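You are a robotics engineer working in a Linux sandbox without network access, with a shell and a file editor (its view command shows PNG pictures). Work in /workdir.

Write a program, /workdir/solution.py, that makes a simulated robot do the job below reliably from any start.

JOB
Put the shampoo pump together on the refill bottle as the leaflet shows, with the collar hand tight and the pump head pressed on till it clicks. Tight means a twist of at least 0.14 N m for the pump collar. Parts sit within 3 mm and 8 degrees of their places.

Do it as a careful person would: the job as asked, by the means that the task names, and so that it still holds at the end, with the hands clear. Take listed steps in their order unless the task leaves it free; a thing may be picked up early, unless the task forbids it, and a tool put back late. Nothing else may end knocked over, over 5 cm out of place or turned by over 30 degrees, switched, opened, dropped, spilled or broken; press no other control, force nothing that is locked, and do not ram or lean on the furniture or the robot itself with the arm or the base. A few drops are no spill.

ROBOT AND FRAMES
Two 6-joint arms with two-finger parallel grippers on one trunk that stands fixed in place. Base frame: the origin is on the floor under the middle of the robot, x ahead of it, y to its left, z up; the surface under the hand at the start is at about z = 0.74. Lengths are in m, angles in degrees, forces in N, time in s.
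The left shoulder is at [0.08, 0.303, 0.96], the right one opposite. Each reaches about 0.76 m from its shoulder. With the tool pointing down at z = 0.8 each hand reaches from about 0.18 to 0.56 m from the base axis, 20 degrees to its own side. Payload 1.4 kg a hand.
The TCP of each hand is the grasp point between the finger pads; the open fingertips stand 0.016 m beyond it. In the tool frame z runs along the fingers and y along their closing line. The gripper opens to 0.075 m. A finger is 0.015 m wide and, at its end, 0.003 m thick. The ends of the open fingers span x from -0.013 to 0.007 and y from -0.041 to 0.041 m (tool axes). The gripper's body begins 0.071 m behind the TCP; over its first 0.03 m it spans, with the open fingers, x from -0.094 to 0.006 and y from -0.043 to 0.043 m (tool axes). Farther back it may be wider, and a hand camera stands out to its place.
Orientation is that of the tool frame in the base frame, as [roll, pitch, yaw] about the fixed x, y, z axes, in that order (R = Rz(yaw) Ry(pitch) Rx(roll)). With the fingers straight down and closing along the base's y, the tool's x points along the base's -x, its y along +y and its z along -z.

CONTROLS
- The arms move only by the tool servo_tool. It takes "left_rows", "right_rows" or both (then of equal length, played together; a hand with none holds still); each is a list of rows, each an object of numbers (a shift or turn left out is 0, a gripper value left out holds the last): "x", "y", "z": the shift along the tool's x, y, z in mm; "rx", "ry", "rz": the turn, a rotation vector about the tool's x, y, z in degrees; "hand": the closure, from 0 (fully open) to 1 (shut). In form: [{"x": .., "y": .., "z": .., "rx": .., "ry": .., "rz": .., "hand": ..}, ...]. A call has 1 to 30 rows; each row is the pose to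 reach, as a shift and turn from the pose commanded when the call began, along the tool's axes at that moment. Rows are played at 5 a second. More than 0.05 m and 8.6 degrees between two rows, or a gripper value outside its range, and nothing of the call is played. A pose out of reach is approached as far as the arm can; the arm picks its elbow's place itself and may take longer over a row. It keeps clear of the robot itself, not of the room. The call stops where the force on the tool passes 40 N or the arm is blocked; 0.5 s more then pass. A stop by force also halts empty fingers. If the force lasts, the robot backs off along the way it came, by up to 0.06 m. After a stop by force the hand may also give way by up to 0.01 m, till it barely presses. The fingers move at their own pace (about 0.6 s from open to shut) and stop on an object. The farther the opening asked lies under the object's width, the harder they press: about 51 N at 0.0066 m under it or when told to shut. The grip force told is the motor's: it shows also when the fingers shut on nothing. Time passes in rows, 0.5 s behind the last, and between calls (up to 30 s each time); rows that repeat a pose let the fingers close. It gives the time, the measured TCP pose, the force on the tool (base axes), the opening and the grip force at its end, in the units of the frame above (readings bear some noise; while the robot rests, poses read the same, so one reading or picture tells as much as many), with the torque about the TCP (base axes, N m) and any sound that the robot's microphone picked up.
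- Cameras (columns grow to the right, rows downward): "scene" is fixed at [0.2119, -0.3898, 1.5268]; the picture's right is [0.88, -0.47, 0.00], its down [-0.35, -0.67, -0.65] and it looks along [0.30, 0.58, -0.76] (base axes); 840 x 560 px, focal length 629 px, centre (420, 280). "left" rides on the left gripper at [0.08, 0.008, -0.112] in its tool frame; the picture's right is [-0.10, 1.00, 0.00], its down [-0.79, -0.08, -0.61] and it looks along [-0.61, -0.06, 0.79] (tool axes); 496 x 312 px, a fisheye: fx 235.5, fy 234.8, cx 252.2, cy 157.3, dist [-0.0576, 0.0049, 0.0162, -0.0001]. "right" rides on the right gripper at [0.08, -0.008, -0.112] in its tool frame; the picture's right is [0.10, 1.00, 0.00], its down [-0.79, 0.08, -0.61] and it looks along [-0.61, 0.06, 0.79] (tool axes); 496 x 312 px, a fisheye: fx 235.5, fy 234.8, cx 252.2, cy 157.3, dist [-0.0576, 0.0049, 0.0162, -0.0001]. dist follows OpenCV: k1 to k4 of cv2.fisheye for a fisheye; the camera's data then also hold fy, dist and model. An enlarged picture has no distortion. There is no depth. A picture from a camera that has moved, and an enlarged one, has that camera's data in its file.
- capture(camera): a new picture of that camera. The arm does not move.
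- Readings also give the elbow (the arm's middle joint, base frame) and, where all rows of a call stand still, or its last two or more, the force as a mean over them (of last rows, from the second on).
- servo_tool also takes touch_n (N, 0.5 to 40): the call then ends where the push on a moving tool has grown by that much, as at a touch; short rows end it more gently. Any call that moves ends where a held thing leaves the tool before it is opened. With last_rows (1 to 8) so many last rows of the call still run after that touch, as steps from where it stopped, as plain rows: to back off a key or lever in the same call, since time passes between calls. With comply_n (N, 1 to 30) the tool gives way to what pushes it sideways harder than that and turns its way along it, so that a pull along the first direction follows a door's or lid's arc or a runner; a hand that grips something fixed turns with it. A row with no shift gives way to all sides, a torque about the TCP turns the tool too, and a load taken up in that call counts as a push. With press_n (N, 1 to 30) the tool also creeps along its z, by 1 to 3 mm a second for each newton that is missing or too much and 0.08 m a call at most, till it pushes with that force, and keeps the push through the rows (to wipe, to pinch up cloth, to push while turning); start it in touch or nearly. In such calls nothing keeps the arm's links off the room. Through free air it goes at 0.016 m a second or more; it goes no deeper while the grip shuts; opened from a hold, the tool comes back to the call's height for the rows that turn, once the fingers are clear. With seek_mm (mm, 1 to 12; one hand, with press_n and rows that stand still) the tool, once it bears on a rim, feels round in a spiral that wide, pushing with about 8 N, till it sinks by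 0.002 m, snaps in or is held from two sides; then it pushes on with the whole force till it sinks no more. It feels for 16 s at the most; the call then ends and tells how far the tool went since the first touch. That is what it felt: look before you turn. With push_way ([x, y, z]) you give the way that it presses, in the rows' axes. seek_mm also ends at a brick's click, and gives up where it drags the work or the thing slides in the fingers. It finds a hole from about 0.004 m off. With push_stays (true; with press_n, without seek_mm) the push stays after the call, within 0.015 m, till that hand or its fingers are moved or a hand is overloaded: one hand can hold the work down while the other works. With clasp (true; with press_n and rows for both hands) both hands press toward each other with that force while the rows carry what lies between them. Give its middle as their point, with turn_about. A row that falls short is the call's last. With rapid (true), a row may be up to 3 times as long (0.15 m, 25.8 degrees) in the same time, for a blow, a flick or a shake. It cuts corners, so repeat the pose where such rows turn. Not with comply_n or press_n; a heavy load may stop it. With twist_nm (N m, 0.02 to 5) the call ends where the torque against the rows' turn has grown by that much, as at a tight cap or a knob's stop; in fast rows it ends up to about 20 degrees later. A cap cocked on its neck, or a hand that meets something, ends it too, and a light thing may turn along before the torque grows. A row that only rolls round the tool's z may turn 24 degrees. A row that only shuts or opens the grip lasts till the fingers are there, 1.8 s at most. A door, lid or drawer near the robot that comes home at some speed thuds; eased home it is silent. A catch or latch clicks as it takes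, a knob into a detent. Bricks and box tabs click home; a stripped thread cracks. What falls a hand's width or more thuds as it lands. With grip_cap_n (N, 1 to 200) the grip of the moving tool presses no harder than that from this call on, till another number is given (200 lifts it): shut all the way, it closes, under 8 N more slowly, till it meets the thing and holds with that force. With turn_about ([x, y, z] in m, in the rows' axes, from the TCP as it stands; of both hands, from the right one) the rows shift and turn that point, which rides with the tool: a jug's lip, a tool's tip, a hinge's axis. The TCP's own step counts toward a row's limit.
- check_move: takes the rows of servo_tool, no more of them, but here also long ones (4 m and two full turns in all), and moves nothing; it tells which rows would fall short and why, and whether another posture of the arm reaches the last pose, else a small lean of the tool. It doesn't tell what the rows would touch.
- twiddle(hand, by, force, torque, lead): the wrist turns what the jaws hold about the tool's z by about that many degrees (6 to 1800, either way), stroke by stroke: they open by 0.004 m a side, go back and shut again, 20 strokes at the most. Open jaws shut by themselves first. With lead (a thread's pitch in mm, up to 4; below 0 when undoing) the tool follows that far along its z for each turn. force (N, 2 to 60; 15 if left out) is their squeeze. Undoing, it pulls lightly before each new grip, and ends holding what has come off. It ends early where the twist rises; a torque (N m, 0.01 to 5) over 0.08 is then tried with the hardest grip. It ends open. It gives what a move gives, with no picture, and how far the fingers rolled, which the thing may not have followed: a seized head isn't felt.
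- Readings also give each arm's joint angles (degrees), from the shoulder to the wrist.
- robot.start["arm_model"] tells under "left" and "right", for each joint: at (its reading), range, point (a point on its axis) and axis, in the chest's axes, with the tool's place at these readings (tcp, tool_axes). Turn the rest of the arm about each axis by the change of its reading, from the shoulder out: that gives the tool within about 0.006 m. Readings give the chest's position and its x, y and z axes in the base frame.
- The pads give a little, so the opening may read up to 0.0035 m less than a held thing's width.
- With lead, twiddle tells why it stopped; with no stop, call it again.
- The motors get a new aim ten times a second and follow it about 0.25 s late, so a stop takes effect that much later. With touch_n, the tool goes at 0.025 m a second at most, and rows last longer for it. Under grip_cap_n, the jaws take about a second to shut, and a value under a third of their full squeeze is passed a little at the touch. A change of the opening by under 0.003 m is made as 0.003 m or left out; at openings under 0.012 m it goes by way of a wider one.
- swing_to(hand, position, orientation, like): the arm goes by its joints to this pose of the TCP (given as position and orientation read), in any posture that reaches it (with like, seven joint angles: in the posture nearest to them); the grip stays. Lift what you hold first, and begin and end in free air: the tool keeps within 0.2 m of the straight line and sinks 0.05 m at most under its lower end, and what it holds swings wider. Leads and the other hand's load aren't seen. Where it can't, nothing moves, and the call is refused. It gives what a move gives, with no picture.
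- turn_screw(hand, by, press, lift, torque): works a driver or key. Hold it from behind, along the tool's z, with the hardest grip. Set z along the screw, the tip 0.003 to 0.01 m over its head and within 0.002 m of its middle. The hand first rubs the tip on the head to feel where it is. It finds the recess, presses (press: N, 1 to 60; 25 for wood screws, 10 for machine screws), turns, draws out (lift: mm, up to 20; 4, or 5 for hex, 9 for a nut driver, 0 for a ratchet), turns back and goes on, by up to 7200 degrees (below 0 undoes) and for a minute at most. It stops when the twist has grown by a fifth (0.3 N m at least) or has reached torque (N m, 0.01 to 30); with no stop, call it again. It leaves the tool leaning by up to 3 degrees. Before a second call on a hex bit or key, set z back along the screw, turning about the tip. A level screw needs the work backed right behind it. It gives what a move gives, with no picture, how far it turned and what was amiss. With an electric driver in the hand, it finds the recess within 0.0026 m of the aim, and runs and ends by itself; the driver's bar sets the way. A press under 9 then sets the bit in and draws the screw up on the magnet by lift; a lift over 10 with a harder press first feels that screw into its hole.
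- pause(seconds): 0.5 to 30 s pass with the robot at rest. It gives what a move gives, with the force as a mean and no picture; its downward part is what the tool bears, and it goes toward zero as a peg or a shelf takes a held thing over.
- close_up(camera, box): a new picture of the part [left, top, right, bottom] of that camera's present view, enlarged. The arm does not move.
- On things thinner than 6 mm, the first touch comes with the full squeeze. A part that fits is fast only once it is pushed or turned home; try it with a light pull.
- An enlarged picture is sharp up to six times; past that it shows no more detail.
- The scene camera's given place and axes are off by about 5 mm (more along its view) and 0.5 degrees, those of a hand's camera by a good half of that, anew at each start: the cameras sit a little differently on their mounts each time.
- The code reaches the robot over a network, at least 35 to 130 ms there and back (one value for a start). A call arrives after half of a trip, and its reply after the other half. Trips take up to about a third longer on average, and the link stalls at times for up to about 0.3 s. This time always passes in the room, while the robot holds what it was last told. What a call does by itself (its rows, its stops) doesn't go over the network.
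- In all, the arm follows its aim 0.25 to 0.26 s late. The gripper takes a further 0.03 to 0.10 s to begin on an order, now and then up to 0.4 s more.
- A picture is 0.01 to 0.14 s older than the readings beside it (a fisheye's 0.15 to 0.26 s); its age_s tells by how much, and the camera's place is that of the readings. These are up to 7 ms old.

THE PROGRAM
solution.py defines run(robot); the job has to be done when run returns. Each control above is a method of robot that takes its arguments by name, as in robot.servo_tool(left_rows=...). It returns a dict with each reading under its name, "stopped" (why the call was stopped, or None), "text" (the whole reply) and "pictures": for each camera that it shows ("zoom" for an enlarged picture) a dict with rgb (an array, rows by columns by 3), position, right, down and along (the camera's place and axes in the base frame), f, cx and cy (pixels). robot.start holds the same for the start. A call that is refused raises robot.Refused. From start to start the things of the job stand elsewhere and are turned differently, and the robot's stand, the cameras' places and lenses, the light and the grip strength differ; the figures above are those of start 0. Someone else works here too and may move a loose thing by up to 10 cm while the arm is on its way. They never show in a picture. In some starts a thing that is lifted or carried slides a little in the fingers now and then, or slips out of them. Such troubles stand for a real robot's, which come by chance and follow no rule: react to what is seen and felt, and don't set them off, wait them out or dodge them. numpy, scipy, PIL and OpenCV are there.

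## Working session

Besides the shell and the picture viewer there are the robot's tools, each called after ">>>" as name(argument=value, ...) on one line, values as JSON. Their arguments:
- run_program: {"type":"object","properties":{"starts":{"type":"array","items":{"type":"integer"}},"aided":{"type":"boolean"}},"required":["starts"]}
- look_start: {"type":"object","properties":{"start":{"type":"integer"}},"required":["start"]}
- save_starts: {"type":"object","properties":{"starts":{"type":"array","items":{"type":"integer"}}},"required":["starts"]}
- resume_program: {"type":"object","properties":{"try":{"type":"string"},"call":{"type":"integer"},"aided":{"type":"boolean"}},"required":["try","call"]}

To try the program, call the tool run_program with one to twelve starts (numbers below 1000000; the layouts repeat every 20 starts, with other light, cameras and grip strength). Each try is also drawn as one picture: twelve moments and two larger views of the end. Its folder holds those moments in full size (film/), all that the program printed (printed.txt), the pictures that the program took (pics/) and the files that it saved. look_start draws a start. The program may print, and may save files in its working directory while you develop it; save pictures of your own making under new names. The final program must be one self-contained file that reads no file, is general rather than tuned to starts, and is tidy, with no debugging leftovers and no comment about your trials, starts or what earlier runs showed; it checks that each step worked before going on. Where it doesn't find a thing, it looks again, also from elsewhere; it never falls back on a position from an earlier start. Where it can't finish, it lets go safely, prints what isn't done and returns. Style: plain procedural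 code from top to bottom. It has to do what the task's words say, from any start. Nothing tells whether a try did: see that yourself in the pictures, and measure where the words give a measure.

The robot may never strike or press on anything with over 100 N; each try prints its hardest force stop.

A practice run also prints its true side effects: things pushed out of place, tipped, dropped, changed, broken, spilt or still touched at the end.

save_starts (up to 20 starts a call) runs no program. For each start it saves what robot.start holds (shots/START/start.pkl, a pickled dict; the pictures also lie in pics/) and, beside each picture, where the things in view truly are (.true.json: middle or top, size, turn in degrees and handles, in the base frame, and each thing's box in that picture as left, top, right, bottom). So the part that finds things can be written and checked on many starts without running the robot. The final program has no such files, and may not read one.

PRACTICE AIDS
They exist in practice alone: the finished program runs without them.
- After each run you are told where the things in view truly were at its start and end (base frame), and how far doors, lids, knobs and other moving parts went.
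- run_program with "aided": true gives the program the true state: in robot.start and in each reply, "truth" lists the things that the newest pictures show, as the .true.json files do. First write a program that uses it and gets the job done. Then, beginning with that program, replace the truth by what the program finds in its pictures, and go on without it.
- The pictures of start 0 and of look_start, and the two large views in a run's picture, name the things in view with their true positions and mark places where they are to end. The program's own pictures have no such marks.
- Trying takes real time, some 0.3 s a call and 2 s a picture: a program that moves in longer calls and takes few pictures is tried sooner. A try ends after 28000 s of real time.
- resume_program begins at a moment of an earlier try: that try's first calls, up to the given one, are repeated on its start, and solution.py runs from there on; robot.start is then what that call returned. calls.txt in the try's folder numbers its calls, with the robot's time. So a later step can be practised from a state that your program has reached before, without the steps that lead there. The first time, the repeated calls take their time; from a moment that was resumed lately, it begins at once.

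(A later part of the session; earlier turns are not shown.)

```bash
cd /workdir; cat src/n_job.py
```

```text
# ---------------------------------------------------------------- the job

TWIST = 0.33  # N m that end a stroke: the 0.14 that the collar needs, and what the joints' friction may feign
PATIENCE = 2800  # s after which no step is begun anew


def offer(robot, name):
    """Bring a part over the bottle, with the other hand's camera watching. Returns the hand that holds it."""
    if not holder_of(name):
        pick_up(robot, name)
    if arms[holder_of(name)]["passing"]:
        hand_over(robot, name)
    hand = holder_of(name)
    bring(robot, hand, name)
    watch(robot, hand, name)
    sounds.clear()
    return hand


def mount(robot, name):
    """Put a part on the bottle."""
    hand = offer(robot, name)
    try:
        for seat in [OVER_PISTON] * (name == "collar") + [SEATS[name]]:
            insert(robot, hand, name, seat)
    except RuntimeError:
        if gripping(hand):
            raise
    release(robot, hand)
    note(robot.pause(seconds=0.5))
    withdraw(robot, hand)
    if not seated(robot, hand, name):
        raise RuntimeError(f"the {name} is not in its place")
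    built.append(name)


def swivel(hand, start, end, force=0.0):
    """Postures that take the jaws round the collar from one azimuth to another."""
    steps = paced(int(abs(end - start) / 5.5) + 1)
    return [pressing(hand, collar_grip(start + (end - start) * t), force) for t in steps]


def stroke(robot, hand, start, end):
    """Turn the collar by one stroke and go back. Returns whether it stopped the jaws or made them slip."""
    jaws(robot, hand, 0, FORCE["collar"])
    arms[hand]["width"] = SPOTS["collar"][0][1]
    check_grip(hand, "collar")
    reply = follow(robot, {hand: swivel(hand, start, end, 4)}, twist_nm=TWIST)
    log("stroke", str(reply["stopped"])[:50], reply[hand + "_wrist_torque"], reply[hand + "_force"], heading(-tool(hand)[:3, 0])), report("collar")  # DEBUG
    if not reply["stopped"]:
        ease(robot, hand)
    jaws(robot, hand, 62)
    follow(robot, {hand: swivel(hand, start - (start - heading(-tool(hand)[:3, 0]) + 20) % 360 + 20, start)})
    return bool(reply["stopped"]) or reply[hand + "_wrist_torque"][2] < -0.8 * TWIST


def tighten(robot):
    """Hold the bottle with one hand and screw the collar tight with the other."""
    for hand in SIDE:
        park(robot, hand)
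    value, grasp, start, end = choose_hold()
    log("hold", value, grasp, start, end)  # DEBUG
    if value < -50:
        raise RuntimeError("the bottle cannot be held")
    holder, hand = grasp.hand, OTHER[grasp.hand]
    reach(robot, "bottle", grasp, (2, 0.7, 0.01, 0.01))
    ease(robot, holder)
    jaws(robot, hand, 62)
    travel(robot, hand, joints_for(hand, raised(collar_grip(start), 40)))
    stops = 0
    for count in range(int(2000 / (start - end)) + 4):
        if stops or count % 3 == 0:
            T = inv(places["bottle"]) @ places["collar"]
            T = inspect(top_views(robot, hand, mouth("piston")), "collar", [T], (1.5, 2, 1, 1))
            report("collar", "bottle")  # DEBUG
            if T is None:
                raise RuntimeError("the collar is not where it was")
            if stops >= 2 and T[2, 3] < TIGHT + min(stops, 4):
                break
            slide(robot, hand, collar_grip(start), 6)
        stops = stops + 1 if stroke(robot, hand, start, end) else 0
    else:
        raise RuntimeError("the collar does not get tight")
    places["collar"] = places["bottle"] @ shift(z=TIGHT)
    withdraw(robot, hand)
    park(robot, hand)
    release(robot, holder)
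    withdraw(robot, holder)


def press_head(robot):
    """Set the head on the piston and press it down, harder and harder, till it snaps on. The hand keeps hold of it."""
    hand = offer(robot, "head")
    insert(robot, hand, "head", SEATS["head"])
    jaws(robot, hand, 0, 50)
    for force in range(6, 43, 3):
        T = on_axis(hand, "head", SNAPPED, max(172 - force / 4, 167.5))
        reply = follow(robot, {hand: [pressing(hand, T, force)] * 2})
        log("press", force, held_height(hand, "head"), reply[hand + "_force"], arms[hand]["opening"], sounds[-1])  # DEBUG
        top_views(robot, hand, mouth("piston")), report("head", "piston", "bottle")  # DEBUG
        if (snapped := "snap" in "".join(sounds)) or reply["stopped"]:
            break
    T = on_axis(hand, "head", SNAPPED, SNAPPED.height)
    follow(robot, {hand: [pressing(hand, T, force * share) for share in (0.6, 0.3, 0.1, 0)]})
    if not snapped and measure(robot, hand, "head", 1)[2, 3] > SNAPPED.drop:
        raise RuntimeError("the head does not snap on")


def straighten(robot):
    """Leave the head upright, facing the right way. Its nozzle may tip it forward, so it is let go a hair back."""
    def good(T):
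        return T[2, 3] < SNAPPED.drop and norm(at(T, 12 * UP)[:2]) < 2.3 and abs(heading(T[:3, 0])) < 4.5

    home = shift(z=SNAPPED.height)
    try:
        if not (hand := holder_of("head")):
            value, grasp, _ = choose_grasp("head", places["bottle"] @ shift(z=SEATS["head"].height), 0.5)
            if value < -50:
                raise RuntimeError("the head cannot be taken")
            take(robot, "head", grasp, (2, 0.7, 2, 2))
            watch(robot, hand := grasp.hand, "head")
        line_up(robot, hand, "head", SNAPPED, SNAPPED.height, 0.5, 0, -0.8 * places["bottle"][:2, 0])
        report("head", "piston", "bottle")  # DEBUG
    finally:
        if holder_of("head"):
            release(robot, hand)
    withdraw(robot, hand)
    T = check_on(robot, hand, "head", [home], good)
    report("piston")  # DEBUG
    if T is None or not good(T):
        raise RuntimeError("the head does not stand straight")


def put_down(robot, hand):
    """Lay what a hand holds on a free patch of the table."""
    points, bodies = laden(hand), obstacles(hand)
    for x, y, yaw in itertools.product((350, 400, 300), (150, 220, 290), range(0, 360, 45)):
        T = shift(x, SIDE[hand] * y) @ rz(yaw) @ ry(180)
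        T = raised(T, TABLE + 1 - at(T, points)[:, 2].min())
        if rating(hand, [T, raised(T, 50)], points, bodies, 0) > -50:
            travel(robot, hand, joints_for(hand, raised(T, 50)))
            glide(robot, hand, T, 5)
            unsure.update(arms[hand]["holds"])
            release(robot, hand)
            withdraw(robot, hand)
            return park(robot, hand)


def clear_hands(robot, empty):
    """Stand a held bottle down, open hands that carry nothing, and draw both arms back. If empty, lay loads down."""
    for hand, arm in arms.items():
        ease(robot, hand)
        for name in arm["holds"]:
            places.pop(name, None)
    for hand in sorted(SIDE, key=lambda hand: (bool(arms[hand]["holds"]), -tool(hand)[2, 3])):
        arm = arms[hand]
        if arm["holds"] and not gripping(hand):
            fallen = next(iter(arm["holds"]))
            release(robot, hand)
            lose(fallen)
        elif "bottle" in arm["holds"]:
            stand_bottle(robot, hand)
        elif arm["shut"] and not arm["holds"]:
            release(robot, hand, 14)
        if abs(arm["q"] - REST).max() > 5:
            withdraw(robot, hand, raised if arm["holds"] else backed)
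            park(robot, hand)
    for hand in SIDE:
        if empty and arms[hand]["holds"]:
            put_down(robot, hand)


def attempt(robot, step, *names):
    """Carry out a step. After a mishap, draw back, look afresh and try again, in the end with a new grasp."""
    for turn in range(6):
        try:
            if turn:
                clear_hands(robot, turn >= 3)
                unsure.add("bottle")
                bring_bottle(robot)
            return step(robot, *names)
        except (RuntimeError, robot.Refused) as error:
            problem = str(error)
            log("PROBLEM", problem)  # DEBUG
        if clock["now"] > PATIENCE:
            break
    raise RuntimeError(problem)


def let_go(robot):
    """Leave both hands empty and drawn back."""
    for _ in range(3):
        try:
            return clear_hands(robot, True)
        except (RuntimeError, robot.Refused) as error:
            problem = str(error)
    print(f"The hands could not be cleared: {problem}.")


def run(robot):
    steps = [("move the bottle into reach", bring_bottle),
             *((f"put on the {name}", mount, name) for name in PARTS[:-1]),
             ("tighten the collar", tighten), ("read the label", read_label), ("press on the head", press_head),
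             ("set the head straight", straighten)]
    try:
        survey(robot)
        while steps:
            attempt(robot, *steps[0][1:])
            checkpoint(steps[0][0].replace(" ", "_"))  # DEBUG
            steps.pop(0)
        print("The pump is assembled.")
    except (RuntimeError, robot.Refused) as problem:
        print(f"Stopped: {problem}. Not done:", "; ".join(step[0] for step in steps))
    let_go(robot)
```

```bash
cd /workdir; cat src/m_hands.py
```

```text
# ---------------------------------------------------------------- taking and placing things

def slide(robot, hand, goal, pace=10.0):
    if not glide(robot, hand, goal, pace):
        raise RuntimeError(f"the {hand} hand was stopped short")


def gripping(hand):
    """Whether the jaws stand as wide as the thing that they were shut on."""
    return -5 < arms[hand]["opening"] - arms[hand]["width"] < 4


def check_grip(hand, name):
    if not gripping(hand):
        log("opening", arms[hand]["opening"], arms[hand]["width"])  # DEBUG
        raise RuntimeError(f"the {name} is not in the hand")


def reach(robot, name, grasp, doubt, back=backed):
    """Shut the jaws on a thing, looking at it on the way in."""
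    hand = grasp.hand
    jaws(robot, hand, grasp.opening)
    travel(robot, hand, joints_for(hand, back(places[name] @ grasp.pose, hover(name))))
    for away in (hover(name) / 2, 0):
        refit(robot, hand, name, doubt)
        slide(robot, hand, back(places[name] @ grasp.pose, away), 6)
    log("at grasp", gap(tool(hand), places[name] @ grasp.pose))  # DEBUG
    jaws(robot, hand, 0, FORCE[name])
    log("gripped", arms[hand]["opening"], DEV["reply"][hand + "_finger_force"])  # DEBUG
    arms[hand]["width"] = grasp.width
    check_grip(hand, name)


def take(robot, name, grasp, doubt, back=backed):
    """Grasp a thing, and enter it in the hand, centred and square between the jaws."""
    reach(robot, name, grasp, doubt, back)
    frame = inv(tool(grasp.hand))
    point, axis = at(frame @ places[name], grasp.pose[2, 3] * UP), (frame @ places[name])[:3, 2]
    frame = pose(tipping(axis, axis * [1, 0, 1]), point * [1, 0, 1]) @ shift(*-point) @ frame
    unsure.discard(name)
    arms[grasp.hand]["holds"] = {part: frame @ places.pop(part) for part in (built if name in built else [name])}


def release(robot, hand, play=22.0):
    """Open the jaws by so much, and enter what they held where it then is."""
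    places.update({name: tool(hand) @ H for name, H in arms[hand]["holds"].items()})
    arms[hand]["holds"] = {}
    jaws(robot, hand, arms[hand]["opening"] + play)


def withdraw(robot, hand, back=backed):
    """Draw a hand back till it and its load are clear of everything, or as far as the arm reaches."""
    points, bodies = laden(hand), obstacles(hand)
    for away in range(45, 200, 15):
        q = joints_for(hand, back(tool(hand), away))
        if q is None or clearance(hand, q, points, bodies, 18) >= 18:
            break
    glide(robot, hand, back(tool(hand), away), 9)


def low_way(hand, goal):
    """Postures on the lowest clear way by which a hand can carry the bottle upright to goal, or None."""
    start, points = tool(hand), laden(hand)
    bodies = [(body, T, margin + 4) for body, T, margin in obstacles(hand)]
    step = gap(start, goal)
    aside = unit(np.cross(UP, step[:3]))
    for lift, bow in itertools.product((10, 24, 45, 70, 100), (0, 20, -20, 45, -45, 75, -75)):
        poses = [shift(*UP * lift + aside * bow * np.sin(np.pi * t)) @ nudged(start, step * t) for t in paced(24)]
        path = [joints_for(hand, T) for T in poses]
        if all(q is not None and clearance(hand, q, points, bodies) > (3 if 3 <= i <= 20 else -2)
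               for i, q in enumerate(path)):
            log("carry", lift, bow)  # DEBUG
            return [pressing(hand, T, -4) for T in [raised(start, lift * t) for t in paced(lift // 6 + 2)] + poses]
    return None


def stand_bottle(robot, hand):
    """Lower the held bottle onto the table and let go of it."""
    foot = at(tool(hand), arms[hand]["holds"]["bottle"][:3, 3])
    glide(robot, hand, raised(tool(hand), TABLE - 2 - foot[2]), 4)
    release(robot, hand)
    set_bottle(pose(places["bottle"], np.r_[middle_of("bottle")[:2], TABLE]))
    withdraw(robot, hand)


def bring_bottle(robot):
    """Stand the bottle on a free spot that both hands reach well, unless it is on one."""
    if "bottle" in unsure or "bottle" not in places:
        locate(robot, "bottle")
    spots = [np.array([x, y, TABLE]) for y in (0, 20, -20, 45, -45) for x in (380, 362, 398)]
    if min(norm(spot - places["bottle"][:3, 3]) for spot in spots) < 15:
        return
    spot = max(spots, key=lambda spot: room(spot + BODIES["bottle"]["skin"], things(*built), 0, 12))
    goal = pose(places["bottle"], spot)
    for hand in SIDE:
        park(robot, hand)
    value, grasp, _ = choose_grasp("bottle", goal, 0)
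    if value < -50:
        raise RuntimeError("the bottle cannot be taken")
    take(robot, "bottle", grasp, (2, 0.7, 0.01, 0.01))
    way = low_way(grasp.hand, goal @ inv(arms[grasp.hand]["holds"]["bottle"]))
    if way is None or follow(robot, {grasp.hand: way})["stopped"]:
        raise RuntimeError("the bottle could not be carried")
    check_grip(grasp.hand, "bottle")
    stand_bottle(robot, grasp.hand)
    refit(robot, grasp.hand, "bottle", (3, 0.7, 0.01, 0.01))


def holder_of(name):
    return next((hand for hand in SIDE if name in arms[hand]["holds"]), None)


def pick_up(robot, name):
    """Find a part and take it in a grasp in which it can be put on the bottle, or passed on for that."""
    if name in unsure or name not in places:
        locate(robot, name)
    for hand in SIDE:
        park(robot, hand)
    goal, passing = places["bottle"] @ shift(z=SEATS[name].height), None
    for least in (0.5, -3.5):
        value, grasp, stance = choose_grasp(name, goal, least)
        log("grasp", name, value, grasp)  # DEBUG
        if value < -50:
            value, grasp, stance, passing = choose_handover(name, goal, least)
            log("handover", value, grasp, passing)  # DEBUG
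        if value > -50:
            break
    else:
        unsure.add(name)
        raise RuntimeError(f"the {name} cannot be taken")
    places[name], arms[grasp.hand]["passing"] = stance, passing
    take(robot, name, grasp, {"ball": (2, 0.7, 0.01, 0.01), "spring": (2, 0.7, 0.01, 4)}.get(name, (2, 0.7, 2, 2)))
    withdraw(robot, grasp.hand, raised)
    check_grip(grasp.hand, name)


def hand_over(robot, name):
    """Hold a part out and pass it to the other hand."""
    giver = holder_of(name)
    meeting_pose, taking = arms[giver]["passing"]
    travel(robot, giver, joints_for(giver, meeting_pose))
    check_grip(giver, name)
    places[name] = tool(giver) @ arms[giver]["holds"][name]
    refit(robot, giver, name, (2, 2, 4, 4))
    take(robot, name, taking, (2.5, 2.5, 3, 3), drawn)
    arms[giver]["holds"], arms[taking.hand]["passing"] = {}, None
    release(robot, giver, 12)
    slide(robot, giver, drawn(tool(giver), 50), 8)


def bring(robot, hand, name):
    """Carry a part over the bottle."""
    park(robot, OTHER[hand])
    G, goal = inv(arms[hand]["holds"][name]), places["bottle"] @ shift(z=SEATS[name].height)
    ratings = ways_to_leave(hand, name, goal, G, arms[hand]["width"], -10)
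    over = raised(goal, stack_top() + 14 - goal[2, 3])
    azimuths = [0] if name == "head" else [AZIMUTHS[k] for k in np.argsort(-ratings)[:4] if ratings[k] > -50]
    travel(robot, hand, *(joints_for(hand, over @ rz(azimuth) @ G, 0) for azimuth in azimuths))
    check_grip(hand, name)


def held_height(hand, name):
    """How high the foot of a held part is over the bottle's foot."""
    return at(tool(hand), arms[hand]["holds"][name][:3, 3])[2] - places["bottle"][2, 3]


def on_axis(hand, name, seat, height):
    """The pose of the jaws that holds a part in line with a seat, at a height over the bottle's foot."""
    H = arms[hand]["holds"][name]
    R = (tool(hand) @ H)[:3, :3]
    R = places["bottle"] if name == "head" else tipping(R[:, 2], UP) @ R
    return pose(R, (*mouth(seat.base)[:2], places["bottle"][2, 3] + height)) @ inv(H)


def leading_point(seat):
    """The point on a part's axis at which its close fit begins."""
    return UP * (mouth(seat.base)[2] - places["bottle"][2, 3] - seat.entry)


def line_up(robot, hand, name, seat, height, within, depth=0.0, aside=(0, 0)):
    """Hold a part where a dip by depth brings it in line with a seat at this height, measured to within so many mm."""
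    arm = arms[hand]
    for turn in range(9):
        check_grip(hand, name)
        measure(robot, hand, name, 0.6 if turn else 1)
        goal, point = shift(*aside) @ on_axis(hand, name, seat, height), at(arm["holds"][name], leading_point(seat))
        q, over = joints_for(hand, goal, -1), held_height(hand, name) - height
        landing = true_pose(hand, arm["q"] + dip(hand, over))
        miss, tilt = (at(goal, point) - at(landing, point))[:2], norm(gap(landing, goal)[3:])
        log("  miss", miss, "over", over, "tilt", tilt)  # DEBUG
        if q is None:
            break
        if norm(miss) > 4 or abs(over - depth) > 3.5 or tilt > 2.3 + 0.3 * turn:
            turn_joints(robot, hand, q - dip(hand, depth) - arm["q"], max(norm(miss), abs(over - depth), 2 * tilt) / 5)
        elif norm(miss) > within + 0.1 * turn:
            creep(robot, hand, point, miss)
        else:
            return
    raise RuntimeError(f"the {name} could not be lined up")


def lower(robot, hand, name, seat, end, pace):
    """Lower a held part in line to a height."""
    start = held_height(hand, name)
    heights = start + (end - start) * paced(int(abs(end - start) / pace) + 2)
    path = [joints_for(hand, on_axis(hand, name, seat, height), -1) for height in heights]
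    if any(q is None for q in path) or follow(robot, {hand: path})["stopped"]:
        raise RuntimeError(f"the {name} could not be lowered")
    check_grip(hand, name)


def seating(robot, hand, name, seat):
    """Measure a held part that has been lowered. Returns its height, and how far it is off the middle of its seat."""
    check_grip(hand, name)
    T = measure(robot, hand, name, 0.8)
    log("  lowered to", T, "off", (at(places["bottle"] @ T, leading_point(seat)) - mouth(seat.base))[:2], DEV["reply"][hand + "_force"]), report(name, "bottle")  # DEBUG
    return T[2, 3], norm((at(places["bottle"] @ T, leading_point(seat)) - mouth(seat.base))[:2])


def insert(robot, hand, name, seat):
    """Line a held part up and lower it into a seat, aiming a little differently each time, till it is seen to be in.

    Where it cannot go deep enough to show that, it is enough that it is right over the middle.
    """
    lead = leading_point(seat)[2]
    if lead > 15:
        line_up(robot, hand, name, seat, seat.entry + lead + 12, 3.5)
        lower(robot, hand, name, seat, seat.entry + 7, 5)
    for aside in 0.9 * np.array([(0, 0), (0, 0), (1, 0), (-1, 0), (0, 1), (0, -1), (0, 0)]):
        line_up(robot, hand, name, seat, seat.entry - 2, 0.15 + 0.3 * seat.play, 8, aside)
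        end = max(lowest(name, inv(arms[hand]["holds"][name]), arms[hand]["width"]), seat.height) - 1.5
        if end > seat.entry + 8:
            raise RuntimeError(f"the {name} is held too deep")
        turn_joints(robot, hand, dip(hand, held_height(hand, name) - max(end, seat.entry - 7)), 5)
        height, off = seating(robot, hand, name, seat)
        if max(seat.drop, end + 2) < height < seat.entry - 3.5:
            lower(robot, hand, name, seat, end, 2.5)
            height, off = seating(robot, hand, name, seat)
        if height < seat.drop and off < 3.5 or end > seat.entry - 6 and height < end + 5 and off < seat.play - 0.7:
            return
        if height < seat.entry - 3.5:
            slide(robot, hand, raised(tool(hand), seat.entry + 6 - height), 5)
        else:
            turn_joints(robot, hand, dip(hand, height - seat.entry - 6), 2)
    raise RuntimeError(f"the {name} does not go in")


def seated(robot, hand, name):
    """Whether a part that has been let go sits in its place. The ball and the spring sink out of sight."""
    def good(T):
        return T[2, 3] < SEATS[name].height + 4.5 and norm(T[:2, 3]) < 4 and angle_between(T[:3, 2], UP) < 8

    home, left_at = shift(z=SEATS[name].height), inv(places["bottle"]) @ places[name]
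    if name in ("ball", "spring"):
        T = inspect(top_views(robot, hand, mouth(name)), name, [left_at]) if name == "spring" else None
        if "thud" not in "".join(sounds) and (T is None or mouth(name)[2] < mouth("barrel")[2] + 8):
            T = home
        report(name, "bottle")  # DEBUG
    else:
        T = check_on(robot, hand, name, [home, left_at], good)
    if T is None:
        lose(name)
    elif good(T) and name != "collar":
        places[name] = places["bottle"] @ home
    return T is not None and good(T)
```

```bash
cd /workdir; cat dev/hook.py; cat dev/lg.sh; sed -n 1,228p src/f_robot.py
```

```text
import pickle,time,os,traceback,sys,copy,re
np.set_printoptions(precision=2,suppress=True,linewidth=200,legacy='1.25')
DEV={'calls':0,'time':0,'truth':{},'first':{},'t0':time.time(),'gauge':np.eye(4),'n':0,'dyn':[]}
NAMES={'bottle':'refill bottle','seal':'neck seal','barrel':'pump barrel','ball':'valve ball','spring':'pump spring','piston':'piston','collar':'pump collar','head':'pump head','valve board':'valve board','plunger board':'plunger board'}
START=int(re.search(r'start(\d+)',os.getcwd()).group(1)) if 'start' in os.getcwd() else 0
def fmt(a):
    if isinstance(a,float): return '%.2f'%a
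    if isinstance(a,dict): return '{'+', '.join(f'{k}: {fmt(v)}' for k,v in a.items())+'}'
    if isinstance(a,(list,tuple)): return '['+', '.join(map(fmt,a))+']'
    if isinstance(a,np.ndarray) and a.shape==(4,4): return '<%s z%s y%.0f>'%(a[:3,3].round(1),a[:3,2].round(2),heading(a[:3,0]))
    return str(a)
class Abort(Exception): pass
LIMIT={'problems':5,'time':1350}
def log(*a):
    _log(*a)
    if a and isinstance(a[0],str) and a[0]=='PROBLEM':
        DEV['problems']=DEV.get('problems',0)+1
        if DEV['problems']>=LIMIT['problems']: raise Abort('too many problems')
def _log(*a):
    with open('log.txt','a') as f: f.write('%d %.0fs '%(DEV['calls'],DEV['time'])+' '.join(map(fmt,a))+'\n')
def keep_truth(r):
    t=r.get('truth')
    if t:
        for x in (t['things'] if isinstance(t,dict) and 'things' in t else t):
            if isinstance(x,dict): DEV['truth'][x['name']]=dict(x,call=DEV['calls']);DEV['first'].setdefault(x['name'],x)
def report(*names):
    for n in names:
        t=DEV['truth'].get(NAMES[n])
        if t:
            c=np.array(t['centre'])*1e3
            log('   TRUTH',n,c,'tilt',t['tilt'],'yaw',t['yaw'],'z',np.array(t['foot_top_z'])*1e3-740,'age',DEV['calls']-t['call'],*(('err',at(inv(DEV['gauge']),middle_of(n))-c,'tilt',angle_between(places[n][:3,2],UP)) if n in places else ()),{k:v for k,v in t.items() if k not in ('name','centre','size','yaw','tilt','foot_top_z','box','call')} or '')
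class Spy:
    def __init__(s,robot): s.robot=robot;s.start=robot.start;s.Refused=robot.Refused;keep_truth(robot.start)
    def __getattr__(s,name):
        def call(**k):
            DEV['calls']+=1
            if DEV['time']>LIMIT['time']: raise Abort('too long')
            try: r=getattr(s.robot,name)(**k)
            except s.Refused as e:
                log('REFUSED',name,str(e)[:300]);raise
            DEV['time']=r.get('time',DEV['time']);keep_truth(r)
            if 'left_position' in r:
                DEV['reply']={k:v for k,v in r.items() if k not in('pictures','truth')}
                DEV['dyn'].append((DEV['calls'],name,{h:a.get('command') for h,a in arms.items()},DEV['reply']))
                other=[l for l in r['text'].split('\n') if l and not re.match(r'(left|right|time|chest)',l)]
                if other and name!='swing_to': log('   SAID',name,' | '.join(other)[:500])
            return r
        return call
def dump(name,obj):
    if isinstance(obj,dict) and 'arms' in obj: obj=dict(obj,arms={h:dict(a,passing=a.get('passing') and (a['passing'][0],tuple(a['passing'][1]))) for h,a in obj['arms'].items()})
    try:
        with open(name,'wb') as f: pickle.dump(obj,f)
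    except Exception as e: _log('dump failed',name,repr(e)[:80])
def checkpoint(tag):
    dump('state_%s.pkl'%tag,dict(arms=arms,places=places,fixed=fixed,built=built,unsure=unsure,dev={k:DEV[k] for k in ('calls','time','truth','first','gauge')},extra=DEV.get('extra')))
    log('CHECKPOINT',tag)
def restore(path):
    d=pickle.load(open(path,'rb'));arms.update({h:dict(a,passing=a.get('passing') and (a['passing'][0],Grasp(*a['passing'][1]))) for h,a in d['arms'].items()});places.update(d['places']);fixed.update(d['fixed']);built[:]=d['built'];unsure.update(d['unsure']);DEV.update(d['dev']);DEV['extra']=d['extra']
def cached(robot):
    P,A,Gg,L=pickle.load(open(f'/workdir/data/found{START}.pkl','rb'))
    wake(robot)
    for h in SIDE: arms[h].update({k:A[h][k] for k in ('base','offset','mount','table')})
    places.update(P);fixed['leaflet']=(solid('white',blocks=L[0]['pieces'],spacing=50),*L[1:]);DEV['gauge']=Gg
    fixed['wall']=(WALL,shift(y=np.mean([places[b][1,3] for b in BOARDS])),1.0)
    fixed['deck']=(DECK,np.eye(4),1.0)
    follow(robot,{h:sweep(h,arms[h]['q'],REST) for h in SIDE})
def pack(v): return {**{k:x for k,x in v.items() if k!='hands'},'rgb':cv2.imencode('.jpg',v['rgb'],[1,97])[1]}
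def bodyname(b): return next((n for n in LOOKS if LOOKS[n]['edges'] is b['edges'] or BODIES[n] is b),'post' if b is POST else None)
_fit,_find=fit,find
def overlay(v,cam,things,others):
    v=dict(v,T=cam);im=v['rgb'].copy()
    for body,T in things:
        p,t,a,free=visible_edges(v,body,T,[*v['hands'],*others,*[(b,U,0) for b,U in things if U is not T]])
        for u,f in zip(project(v,p),free): cv2.circle(im,tuple(u.round().astype(int).tolist()),1,(0,255,0) if f else (255,255,0),-1)
    return im
def keep(*a,**k):
    try: _keep(*a,**k)
    except Exception: _log('keep failed',traceback.format_exc()[-300:])
def _keep(kind,views,names,things,cams,others,**more):
    DEV['n']+=1;os.makedirs('ov',exist_ok=True);tag='ov/%04d_%s_%s'%(DEV['calls'],kind,'_'.join(map(str,names)))
    if len(views)>5 or not views: return
    cv2.imwrite(tag+'.jpg',np.hstack([overlay(v,cams.get(v['stand'],v['T']),things,others) for v in views])[...,::-1],[1,88])
    dump(tag+'.pkl',dict(views=[pack(v) for v in views],arms=arms,places=places,built=built,truth=DEV['truth'],gauge=DEV['gauge'],others=[(bodyname(b),T,m) for b,T,m in others],**more))
_fit_hard=fit_hard
def fit_hard(views,guesses,others,*a,**k):
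    r=_fit_hard(views,guesses,others,*a,**k)
    if 1:
        keep('fit',views,list(guesses),[(b,r[0][n]@P) for n,g in guesses.items() for b,P in [(g[0],np.eye(4)),*g[0]['riders']]],r[2],others,guesses={n:(bodyname(g[0]),*g[1:]) for n,g in guesses.items()},result=r,sought=a[0])
    return r
def find(views,name,*a,**k):
    DEV['finding']=True
    try: T,sup=_find(views,name,*a,**k)
    finally: DEV['finding']=False
    keep('find',views,[name],[(LOOKS[name],T)] if T is not None else [],{},around(name),args=a,result=T)
    log('found',name,T,sup)
    return T,sup
def hooked(f):
    def g(robot):
        try: f(Spy(robot))
        except Exception:
            log(traceback.format_exc());print(traceback.format_exc()[-200:])
        log('real',time.time()-DEV['t0'],'cpu',time.process_time());dump('dyn.pkl',DEV['dyn'])
    return g

def gauge():
    names=[n for n in places if NAMES[n] in DEV['truth']]
    A=np.array([np.array(DEV['truth'][NAMES[n]]['centre'])*1e3 for n in names]);B=np.array([middle_of(n) for n in names])
    ok=norm(A-B)<25;a=A[ok]-A[ok].mean(0);b=B[ok]-B[ok].mean(0);yaw=np.degrees(np.arctan2((a[:,0]*b[:,1]-a[:,1]*b[:,0]).sum(),(a[:,:2]*b[:,:2]).sum()))
    DEV['gauge']=shift(*B[ok].mean(0)[:2])@rz(yaw)@shift(*-A[ok].mean(0)[:2]);log('survey errors',dict(zip(names,at(inv(DEV['gauge']),B)-A)),'unsure',unsure)
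_survey=survey
def survey(robot):
    _survey(robot)
    if DEV['truth']: gauge()
    checkpoint('survey')
#!/bin/bash
# lg.sh RUN START FROM TO [pattern]
awk -v a=$3 -v b=$4 '$1>=a && $1<=b' runs/$1_start$2/log.txt | grep -v "candidate\|stops so far: [0-9]*$" | grep -E "${5:-.}" | cut -c1-${W:-200}


# ---------------------------------------------------------------- driving the arms

PLAY = np.array([0.27, 0.66, 0.5, 0.45, 0.42, 0.4])  # how far friction lets each joint trail its command
DROOP = np.array([0, 0, 0.17, 0, 0, 0])
FINESSE = np.array([0.1, 0, 0.6, 1, 1, 1])  # how well each joint serves for the smallest sideways moves
STIFFNESS = np.array([80, 80, 80, 10, 10, 10]) * RAD  # N m per degree
JAWS = shift(y=1.2)  # the middle between the fingers, seen from the tool frame

arms = {}           # for each hand: its calibration, its last readings, its command and what it holds
places = {}         # the pose of each thing that is not in a hand
unsure = set()      # things that have to be looked for before they are taken
built = ["bottle"]  # the bottle and the parts that are on it
fixed = {}          # bodies that are only to be kept clear of
sounds = []         # what the microphone has picked up
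clock = {"now": 0}  # the robot's time in s


def true_pose(hand, q):
    """Where the jaws really are when the motors read q."""
    arm = arms[hand]
    return arm["base"] @ forward(hand, q + arm["offset"] + sag(hand, q)) @ JAWS


def tool(hand):
    return true_pose(hand, arms[hand]["q"])


def joints_for(hand, T, spare=2.0):
    """The motor angles that bring the jaws to T, or None where a joint would have less than spare left."""
    q = inverse(hand, inv(arms[hand]["base"]) @ T @ inv(JAWS))
    if q is None:
        return None
    q = q - arms[hand]["offset"]
    if (q < LOW + spare).any() or (q > HIGH - spare).any() or q[2] < ELBOW_BEND + 8 + spare:
        return None
    return q - sag(hand, q)


def note(reply):
    for hand, arm in arms.items():
        q = inverse(hand, read_pose(reply, hand))
        arm["q"] = read_joints(reply, hand) if q is None else q
        arm["opening"] = reply[hand + "_grip_width"] * 1000
    sounds.append(str(reply.get("heard", "")))
    clock["now"] = reply["time"]
    return reply


def ease(robot, hand):
    """Set the hand's command to where the hand is, so that it is known again and presses on nothing."""
    arm = arms[hand]
    arm["command"] = q = arm["q"]
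    T = forward(hand, q)
    angles = Rotation.from_matrix(T[:3, :3]).as_euler("xyz", degrees=True)
    try:
        note(robot.swing_to(hand=hand, position=(T[:3, 3] / 1000).tolist(), orientation=angles.tolist(),
                            like=np.insert(q, 2, 0).tolist()))
    except robot.Refused:
        pass


def split(hand, start, end):
    """The fewest rows that take a hand from one posture to the next."""
    step = gap(forward(hand, start), forward(hand, end))
    return np.linspace(start, end, int(max(norm(step[:3]) / 44, norm(step[3:]) / 7.8)) + 2)[1:]


def command(robot, paths, **options):
    """Send joint commands for one or both hands. Returns the last reply."""
    paths = {hand: np.vstack([split(hand, a, b) for a, b in itertools.pairwise([arms[hand]["command"], *path])])
             for hand, path in paths.items()}
    count = max(len(path) for path in paths.values())
    for first in range(0, count, 30):
        rows = {}
        for hand, path in paths.items():
            start = inv(forward(hand, arms[hand]["command"]))
            part = [path[min(i, len(path) - 1)] for i in range(first, min(first + 30, count))]
            steps = [start @ forward(hand, q) for q in part]
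            rows[hand + "_rows"] = [dict(zip(("x", "y", "z", "rx", "ry", "rz"), np.r_[T[:3, 3], rotvec(T)].tolist()))
                                    for T in steps]
            arms[hand]["command"] = part[-1]
        reply = note(robot.servo_tool(**rows, **options))
        if reply["stopped"]:
            for hand in paths:
                ease(robot, hand)
            break
    return reply


def follow(robot, paths, **options):
    """Take the joints through these angles, leading each by its play. Returns the last reply."""
    commands = {}
    for hand, path in paths.items():
        arm = arms[hand]
        last, lead, commands[hand] = arm["q"], arm["command"] + DROOP - arm["q"], []
        for q in [*path, path[-1]]:
            lead = np.clip(lead + 8 * (q - last), -PLAY, PLAY)
            commands[hand].append(q - DROOP + lead)
            last = q
    return command(robot, commands, **options)


def paced(count):
    """Fractions of a way for count rows, starting and ending slowly."""
    t = np.arange(1, count + 1) / count
    return 0.45 * t + 0.55 * t * t * (3 - 2 * t)


def sweep(hand, start, end, speed=1.0):
    """Rows straight through joint space, none longer than a row may be."""
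    poses = [forward(hand, start + (end - start) * t) for t in np.linspace(0, 1, 9)]
    steps = np.array([gap(a, b) for a, b in zip(poses, poses[1:])])
    count = 8 * max(norm(steps[:, :3]).max() / 30, norm(steps[:, 3:]).max() / 5.6) / speed
    return [start + (end - start) * t for t in paced(int(count) + 1)]


def glide(robot, hand, goal, pace=12.0, **options):
    """Move the jaws on a straight line, pace mm a row. Returns whether nothing stopped them."""
    start = tool(hand)
    step = gap(start, goal)
    count = int(max(norm(step[:3]) / pace, norm(step[3:]) / 3)) + 1
    path = [joints_for(hand, nudged(start, step * t), -1) for t in paced(count)]
    path = list(itertools.takewhile(lambda q: q is not None, path))
    return bool(path) and not follow(robot, {hand: path}, **options)["stopped"] and len(path) == count


def turn_joints(robot, hand, step, rows):
    """Turn the joints by a small step, in so many rows."""
    if follow(robot, {hand: arms[hand]["q"] + np.outer(paced(int(rows) + 2), step)})["stopped"]:
        raise RuntimeError(f"the {hand} hand was stopped short")


def levers(hand, point):
    """How far a point that rides with the jaws moves for a degree of each joint."""
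    return np.array([at(true_pose(hand, arms[hand]["q"] + step), point) for step in np.eye(6)]) - at(tool(hand), point)


def dip(hand, depth):
    """The step of the shoulder alone that lowers the jaws by so much. The other joints stick, so its way is sure."""
    return np.eye(6)[1] * -depth / levers(hand, np.zeros(3))[1, 2]


def creep(robot, hand, point, way):
    """Shift the line along which a dip takes a point that rides with the jaws, with the two joints that do it best."""
    arm, start, J = arms[hand], at(tool(hand), point), levers(hand, point)
    flatten = np.c_[np.eye(2), -J[1, :2] / J[1, 2]].T
    J, step = J @ flatten, np.zeros(6)
    pair = max(map(list, itertools.combinations(range(6), 2)),
               key=lambda pair: abs(np.linalg.det(J[pair])) * FINESSE[pair].prod())
    for _ in range(4):
        step[pair] = np.linalg.solve(J[pair].T, way - (at(tool(hand), point) - start) @ flatten)
        sense = np.sign(step) * (abs(step) * norm(J) > 0.25)
        log("    creep", pair, way - (at(tool(hand), point) - start) @ flatten, (arm["command"] + DROOP - arm["q"])[pair])  # DEBUG
        if not sense.any():
            return
        slack = np.maximum(0.7 * PLAY - sense * (arm["command"] + DROOP - arm["q"]), 0)
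        command(robot, {hand: [arm["command"] + sense * (abs(step) + slack)] * 2})


def pressing(hand, T, force):
    """The joint angles to aim at for the fingertips at T to press straight down with a force."""
    q = joints_for(hand, T, -30)
    T, points, axes = chain(hand, q)
    return q - force * np.cross(axes, at(T, TIPS[:3, 3]) - points)[:, 2] / 1000 * (1 / STIFFNESS + FLEX)


def jaws(robot, hand, opening, force=0):
    """Open the jaws to a width, or shut them with a force."""
    options = {"grip_cap_n": force} if force else {}
    rows = [{"hand": float(np.clip(1 - opening / OPEN, 0, 1))}] * (4 if force else 1)
    arms[hand]["shut"] = bool(force)
    return note(robot.servo_tool(**{hand + "_rows": rows}, **options))


# ---------------------------------------------------------------- taking pictures

def camera_pose(picture):
    u, _, v = np.linalg.svd(np.c_[picture["right"], picture["down"], picture["along"]])
    return pose(u @ v, np.array(picture["position"]) * 1000)


def bent(lens, angle):
    """How far from the middle of a fisheye picture, in focal lengths, a ray at this angle falls."""
    return angle * (1 + sum(k * angle ** (2 * i + 2) for i, k in enumerate(lens["dist"])))


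def gripper(T, opening, margin=0.0):
    """The bodies of a gripper with their poses and margins."""
    fingers = [(FINGERS[side], T @ shift(y=side * opening / 2), margin / 3) for side in (-1, 1)]
    return fingers + [(PALM, T, margin)]


def locate_view(view):
    """Work out from a view's readings where its camera and the two grippers were."""
    hand, poses = view["hand"], {hand: true_pose(hand, q) for hand, (q, _) in view["readings"].items()}
    view["T"] = poses[hand] @ arms[hand]["mount"]
    other = OTHER[hand]
    view["hands"] = (gripper(poses[hand], view["readings"][hand][1], 1.5)
                     + gripper(poses[other], view["readings"][other][1], 5) + [(CAMERA, poses[other], 5)])
    return view


def close_up(robot, hand, point, radius):
    """An enlarged picture from a hand's camera of what lies within radius of a point, or None if out of view."""
    arm = arms[hand]
    lens, p = arm["lens"], at(inv(tool(hand) @ arm["mount"]), point)
    height, width = lens["size"]
    middle = [lens["cx"], lens["cy"]] + lens["f"] * unit(p[:2]) * bent(lens, angle_between(p, UP) * RAD)
    if not (30 < middle[0] < width - 30 and 0 < middle[1] < height):
        return None
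    half = np.clip(lens["f"] * np.arctan(radius / norm(p)), 41, 120)
    middle = np.clip(middle, half, [width - half, height - half])
    picture = robot.close_up(camera=hand, box=np.r_[middle - half, middle + half].round().astype(int).tolist())
    picture = picture["pictures"]["zoom"]
    return locate_view({"rgb": cv2.GaussianBlur(picture["rgb"], (0, 0), 0.8), "f": picture["f"], "cx": picture["cx"],
                        "cy": picture["cy"], "hand": hand, "table": table_tones(picture["rgb"], arm["table"]),
                        "stand": (hand, *arm["q"]), "doubt": np.array([1, 1, 1, 0.12, 0.12, 0.12]),
                        "readings": {h: (a["q"], a["opening"]) for h, a in arms.items()}})


def aimed(hand, eye, target, roll=0.0, lift=18.0):
    """The pose of the jaws at which the camera sees the target from eye, clear of the fingers."""
    along = unit(np.asarray(target, float) - eye)
    right = unit(np.cross(UP, along + [1e-3, 0, 0]))
    right = unit(right - along * (right @ along))
    return pose(np.c_[right, np.cross(along, right), along], eye) @ rz(roll) @ rx(-lift) @ inv(arms[hand]["mount"])
```

```bash
cd /workdir; cat src/l_look.py
```

```text
# ---------------------------------------------------------------- going places and looking at things

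def travel(robot, hand, *goals):
    """Take an arm on a clear way to the first of these postures that it can get to."""
    ways = (route(hand, goal, berth) for berth in (16, 7) for goal in goals if goal is not None)
    way = next(filter(None, ways), None)
    if way is None:
        raise RuntimeError(f"the {hand} arm has no clear way")
    path = [q for a, b in itertools.pairwise([arms[hand]["q"], *way]) for q in sweep(hand, a, b)]
    if follow(robot, {hand: path})["stopped"] or abs(arms[hand]["q"] - way[-1]).max() > 6:
        log("  off", hand, arms[hand]["q"], way[-1])  # DEBUG
        raise RuntimeError(f"the {hand} arm did not get through")


def park(robot, hand):
    if abs(arms[hand]["q"] - REST).max() > 5:
        travel(robot, hand, REST)


def viewpoints(hand, target, distances, elevations, bodies):
    """Clear postures in which a hand's camera faces a target: joint angles, and where the camera then is."""
    points, found = laden(hand), []
    for away, azimuth, elevation in itertools.product(distances, range(0, 360, 20), elevations):
        eye = target + at(rz(azimuth) @ ry(-elevation), [away, 0, 0])
        postures = [joints_for(hand, aimed(hand, eye, target, roll), 6) for roll in range(-135, 181, 45)]
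        for q in sorted((q for q in postures if q is not None), key=lambda q: norm(q - REST)):
            if clearance(hand, q, points, bodies, 18) >= 18:
                found.append((q, eye))
                break
    return found


def next_view(robot, hand, options, target, eyes):
    """Go to the viewpoint that adds most to those in eyes. Options hold joint angles, eye and exposure."""
    def worth(option):
        q, eye, seen = option
        fresh = min([angle_between(eye - target, other - target) for other in eyes] + [65]) / 65
        return seen * fresh - abs(q - arms[hand]["q"]).max() / 600 - norm(eye - target) / 1000

    for q, eye, _ in sorted(options, key=worth, reverse=True)[:5]:
        if route(hand, q, 16):
            travel(robot, hand, q)
            eyes.append(eye)
            return True
    return False


def look_at(robot, hand, name, middle, radius):
    """Enlarged views from three sides of the place where a thing is sought."""
    park(robot, OTHER[hand])
    points, others = middle + disc(min(radius / 2, 25), 0), around(name)
    elevations, options = (25, 40) if name == "bottle" else (38, 55, 72), []
    for away in (165, 240, 330):
        if len(options) < 6:
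            options += [(q, eye, exposure(points, eye, others))
                        for q, eye in viewpoints(hand, middle, [away + 0.7 * radius], elevations, obstacles(hand))]
    eyes = []
    views = [close_up(robot, hand, middle, radius) for _ in range(3) if next_view(robot, hand, options, middle, eyes)]
    return [view for view in views if view]


def middle_of(name, T=None):
    return at(places[name] if T is None else T, BODIES[name]["middle"])


def set_bottle(T):
    """Enter the bottle, with all that is on it, upright at the place and turn of T."""
    T = shift(*T[:3, 3]) @ rz(heading(T[:3, 0]))
    places.update({name: T @ inv(places["bottle"]) @ places[name] for name in built[1:]}, bottle=T)


def search(robot, hand, name, middle, radius, least):
    """Look for a thing within radius of a point, and enter it where it is seen. Returns whether it is."""
    views = look_at(robot, hand, name, middle, radius)
    T, support = find(views, name, middle[:2] + [[-radius], [radius]]) if len(views) > 1 else (None, 0)
    if support > least and name == "bottle":
        set_bottle(pose(places.get(name, T), T[:3, 3]))
    elif support > least:
        places[name] = T
    return support > least


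def locate(robot, name):
    """Measure a thing from close by. Where it is not where it was, search farther and farther from there."""
    def looker(middle, turn=0):
        hands = sorted(free_hands(), key=lambda hand: -SIDE[hand] * middle[1])
        return hands[turn % len(hands)]

    near = BODIES[name]["radius"] + 25
    last = middle_of(name) if name in places else np.array([480, 300 if name in PARTS[:4] else -100, TABLE + 20])
    tiles = [np.array([x, y, last[2]]) for x in (310, 530) for y in (-300, -110, 90, 290, 470)]
    found = name in places and search(robot, looker(last), name, last, near, SEEN + 0.05)
    for turn, middle in [(0, last), (1, last), *((0, tile) for tile in sorted(tiles, key=lambda t: norm(t - last)))]:
        found = found or (search(robot, looker(middle, turn), name, middle, 140, 0.3)
                          and search(robot, looker(middle_of(name), turn), name, middle_of(name), near, SEEN))
    if not found:
        raise RuntimeError(f"the {name} is nowhere to be seen")
    unsure.discard(name)
    report(name)  # DEBUG


def lose(name):
    """Enter a thing that is not where it was as lying somewhere about or below there."""
    T = raised(places[name], TABLE - at(places[name], BODIES[name]["skin"])[:, 2].min())
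    if name == "bottle":
        set_bottle(T)
    else:
        places[name] = T
    unsure.add(name)


def refit(robot, hand, name, doubt):
    """Correct the place of a thing that a hand is about to take, by that hand's picture."""
    middle, radius = middle_of(name), BODIES[name]["radius"] + 12
    if name == "bottle":
        middle, radius = at(places[name], 100 * UP), 60
    if in_sight(name, places[name], tool(hand) @ arms[hand]["mount"]) < 0.5:
        return
    view = close_up(robot, hand, middle, radius)
    views = [dict(view, doubt=view["doubt"] / 5)] if view else []
    poses, support, _ = fit_hard(views, {name: guess(name, places[name], doubt)}, around(name), [name], 9)
    log("refit", name, support[name], gap(places[name], poses[name]))  # DEBUG
    if support[name] < SEEN - 0.1 * (name in ("ball", "spring")):
        lose(name)
        raise RuntimeError(f"the {name} is not where it was")
    if name == "bottle":
        set_bottle(poses[name])
    else:
        places[name] = poses[name]


def mouth(name, T=None):
    """The middle of the top of a thing."""
    return at(places[name] if T is None else T, UP * 2 * BODIES[name]["middle"][2])


def watch(robot, hand, name):
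    """Take the other hand's camera to where it sees from the side how a held part goes onto the bottle."""
    watcher, target, q = OTHER[hand], mouth(SEATS[name].base), arms[hand]["q"]
    foot = at(tool(hand), arms[hand]["holds"][name][:3, 3])
    down = joints_for(hand, shift(z=TABLE + SEATS[name].drop - 10 - foot[2]) @ tool(hand), -30)
    postures = [q for q in (q, down, joints_for(hand, shift(z=45) @ tool(hand), -30)) if q is not None]
    bodies = obstacles(watcher) + [body for q in postures[1:] for body in arm_bodies(hand, q, 65)]
    screen = [body for q in postures[:2] for body in arm_bodies(hand, q, arms[hand]["opening"])]
    points, closing = np.vstack([target + disc(14, 0, count=8), target + disc(9, 12, count=8)]), tool(hand)[:3, 1]
    options = [(q, eye, exposure(points, eye, screen) * (0.1 + abs(unit(eye - target) @ closing)))
               for q, eye in viewpoints(watcher, target, (200, 260), (6, 18, 30), bodies)]
    seen = next_view(robot, watcher, options, target, [(tool(hand) @ arms[hand]["mount"])[:3, 3]])
    log("watch", seen, len(options), arms[watcher]["q"], unit((tool(watcher) @ arms[watcher]["mount"])[:3, 3] - target) @ closing)  # DEBUG


def top_views(robot, hand, top):
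    """What a hand's camera shows of the bottle from its shoulder up to a point, and the other one's if that is near."""
    bottom = at(places["bottle"], 100 * UP)
    views = [close_up(robot, eye, (bottom + top) / 2, norm(top - bottom) / 2 + 22) for eye in (hand, OTHER[hand])
             if norm((tool(eye) @ arms[eye]["mount"])[:3, 3] - bottom) < 400]
    return [view for view in views if view]


def compare(views, name, part, doubt=1.0, sure=True):
    """Fit a guess of a part together with the bottle and what is on it, and enter those where the first view has them.

    Returns the part's pose and the share of its edges that are borne out. If sure, the part is sought harder. The
    piston is fitted by itself where a part may make it lean.
    """
    views = [dict(view, doubt=view["doubt"] * np.repeat((3.5, 2) if k else 0.2, 3 if k else 6))
             for k, view in enumerate(views)]
    loose = ["piston"] * ("piston" in built and (name == "head" or name not in places))
    if "piston" in built and not loose:
        places["piston"] = places["bottle"] @ shift(z=SEATS["piston"].height)
    guesses = {"bottle": guess("bottle", places["bottle"], np.array([2.5, 2, 0.3, 0.01]) * doubt, name, *loose)}
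    if loose:
        guesses["piston"] = guess("piston", places["piston"], np.array([2.5, 2, 3, 0.01]) * doubt)
    guesses[name] = part
    poses, support, cams = fit_hard(views, guesses, around("bottle", name), ["bottle"] + [name] * sure)
    log("compare", name, support, *(gap(guesses[n][1], poses[n]) for n in guesses), "cam", *(gap(v["T"], cams[v["stand"]])[:3] for v in views[1:]))  # DEBUG
    if support["bottle"] < SEEN:
        raise RuntimeError("the bottle is not where it was")
    set_bottle(shift(*mouth("bottle", poses["bottle"]) - mouth("bottle")) @ places["bottle"])
    if loose and support["piston"] > SEEN:
        places["piston"] = raised(poses["piston"], places["piston"][2, 3] - poses["piston"][2, 3])
    return poses[name], support[name]


def measure(robot, hand, name, doubt):
    """Measure a held part against what it goes onto. Returns its pose in the bottle's frame."""
    T = tool(hand) @ arms[hand]["holds"][name]
    slack = {"ball": (1.5, 0.3, 1.5, 0.01, 0.01, 0.01), "spring": (2.5, 0.3, 2.5, 0.01, 1.8, 0.01)}
    part = BODIES[name], T, tool(hand) @ TIPS, np.array(slack.get(name, (2.5, 0.5, 2.5, 1.5, 8, 3))) * doubt
    T, support = compare(top_views(robot, hand, mouth(name, T)), name, part, doubt, name != "ball")
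    if support < 0.3 and name != "ball":
        raise RuntimeError(f"the {name} is not seen in the hand")
    arms[hand]["holds"][name] = inv(tool(hand)) @ T
    return inv(places["bottle"]) @ T


def inspect(views, name, starts, doubt=(1.5, 3, 4, 4)):
    """Seek a part on the bottle near these poses, and enter it. All poses are in the bottle's frame; None if unseen."""
    best, least = None, SEEN
    for start in starts:
        T, support = compare(views, name, guess(name, places["bottle"] @ start, doubt), 1, name != "spring")
        log("inspect", name, support, inv(places["bottle"]) @ T)  # DEBUG
        if support > least:
            best, least = inv(places["bottle"]) @ T, support + 0.03
    if best is not None:
        places[name] = places["bottle"] @ best
    return best


def check_on(robot, hand, name, starts, good):
    """Seek a part that has been let go, from where the hands are, and from close by unless it is seen to be good."""
    top = at(places["bottle"], 180 * UP)
    T = inspect(top_views(robot, hand, top), name, starts)
    if T is None or not good(T):
        T = inspect(look_at(robot, hand, "bottle", top - 40 * UP, 60), name, starts, (2, 6, 6, 6))
    report(name, "bottle")  # DEBUG
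    return T


def read_label(robot):
    """Find from its label how the bottle is turned."""
    views = []
    for hand in free_hands():
        views += look_at(robot, hand, "bottle", at(places["bottle"], 50 * UP), 60)
        yaw, plainness = label_yaw(views, places["bottle"]) if views else (0, 0)
        log("label", yaw, plainness, heading(places["bottle"][:3, 0]))  # DEBUG
        if plainness > 0.25:
            return set_bottle(pose(rz(yaw), places["bottle"][:3, 3]))
    raise RuntimeError("the label is not to be seen")
```

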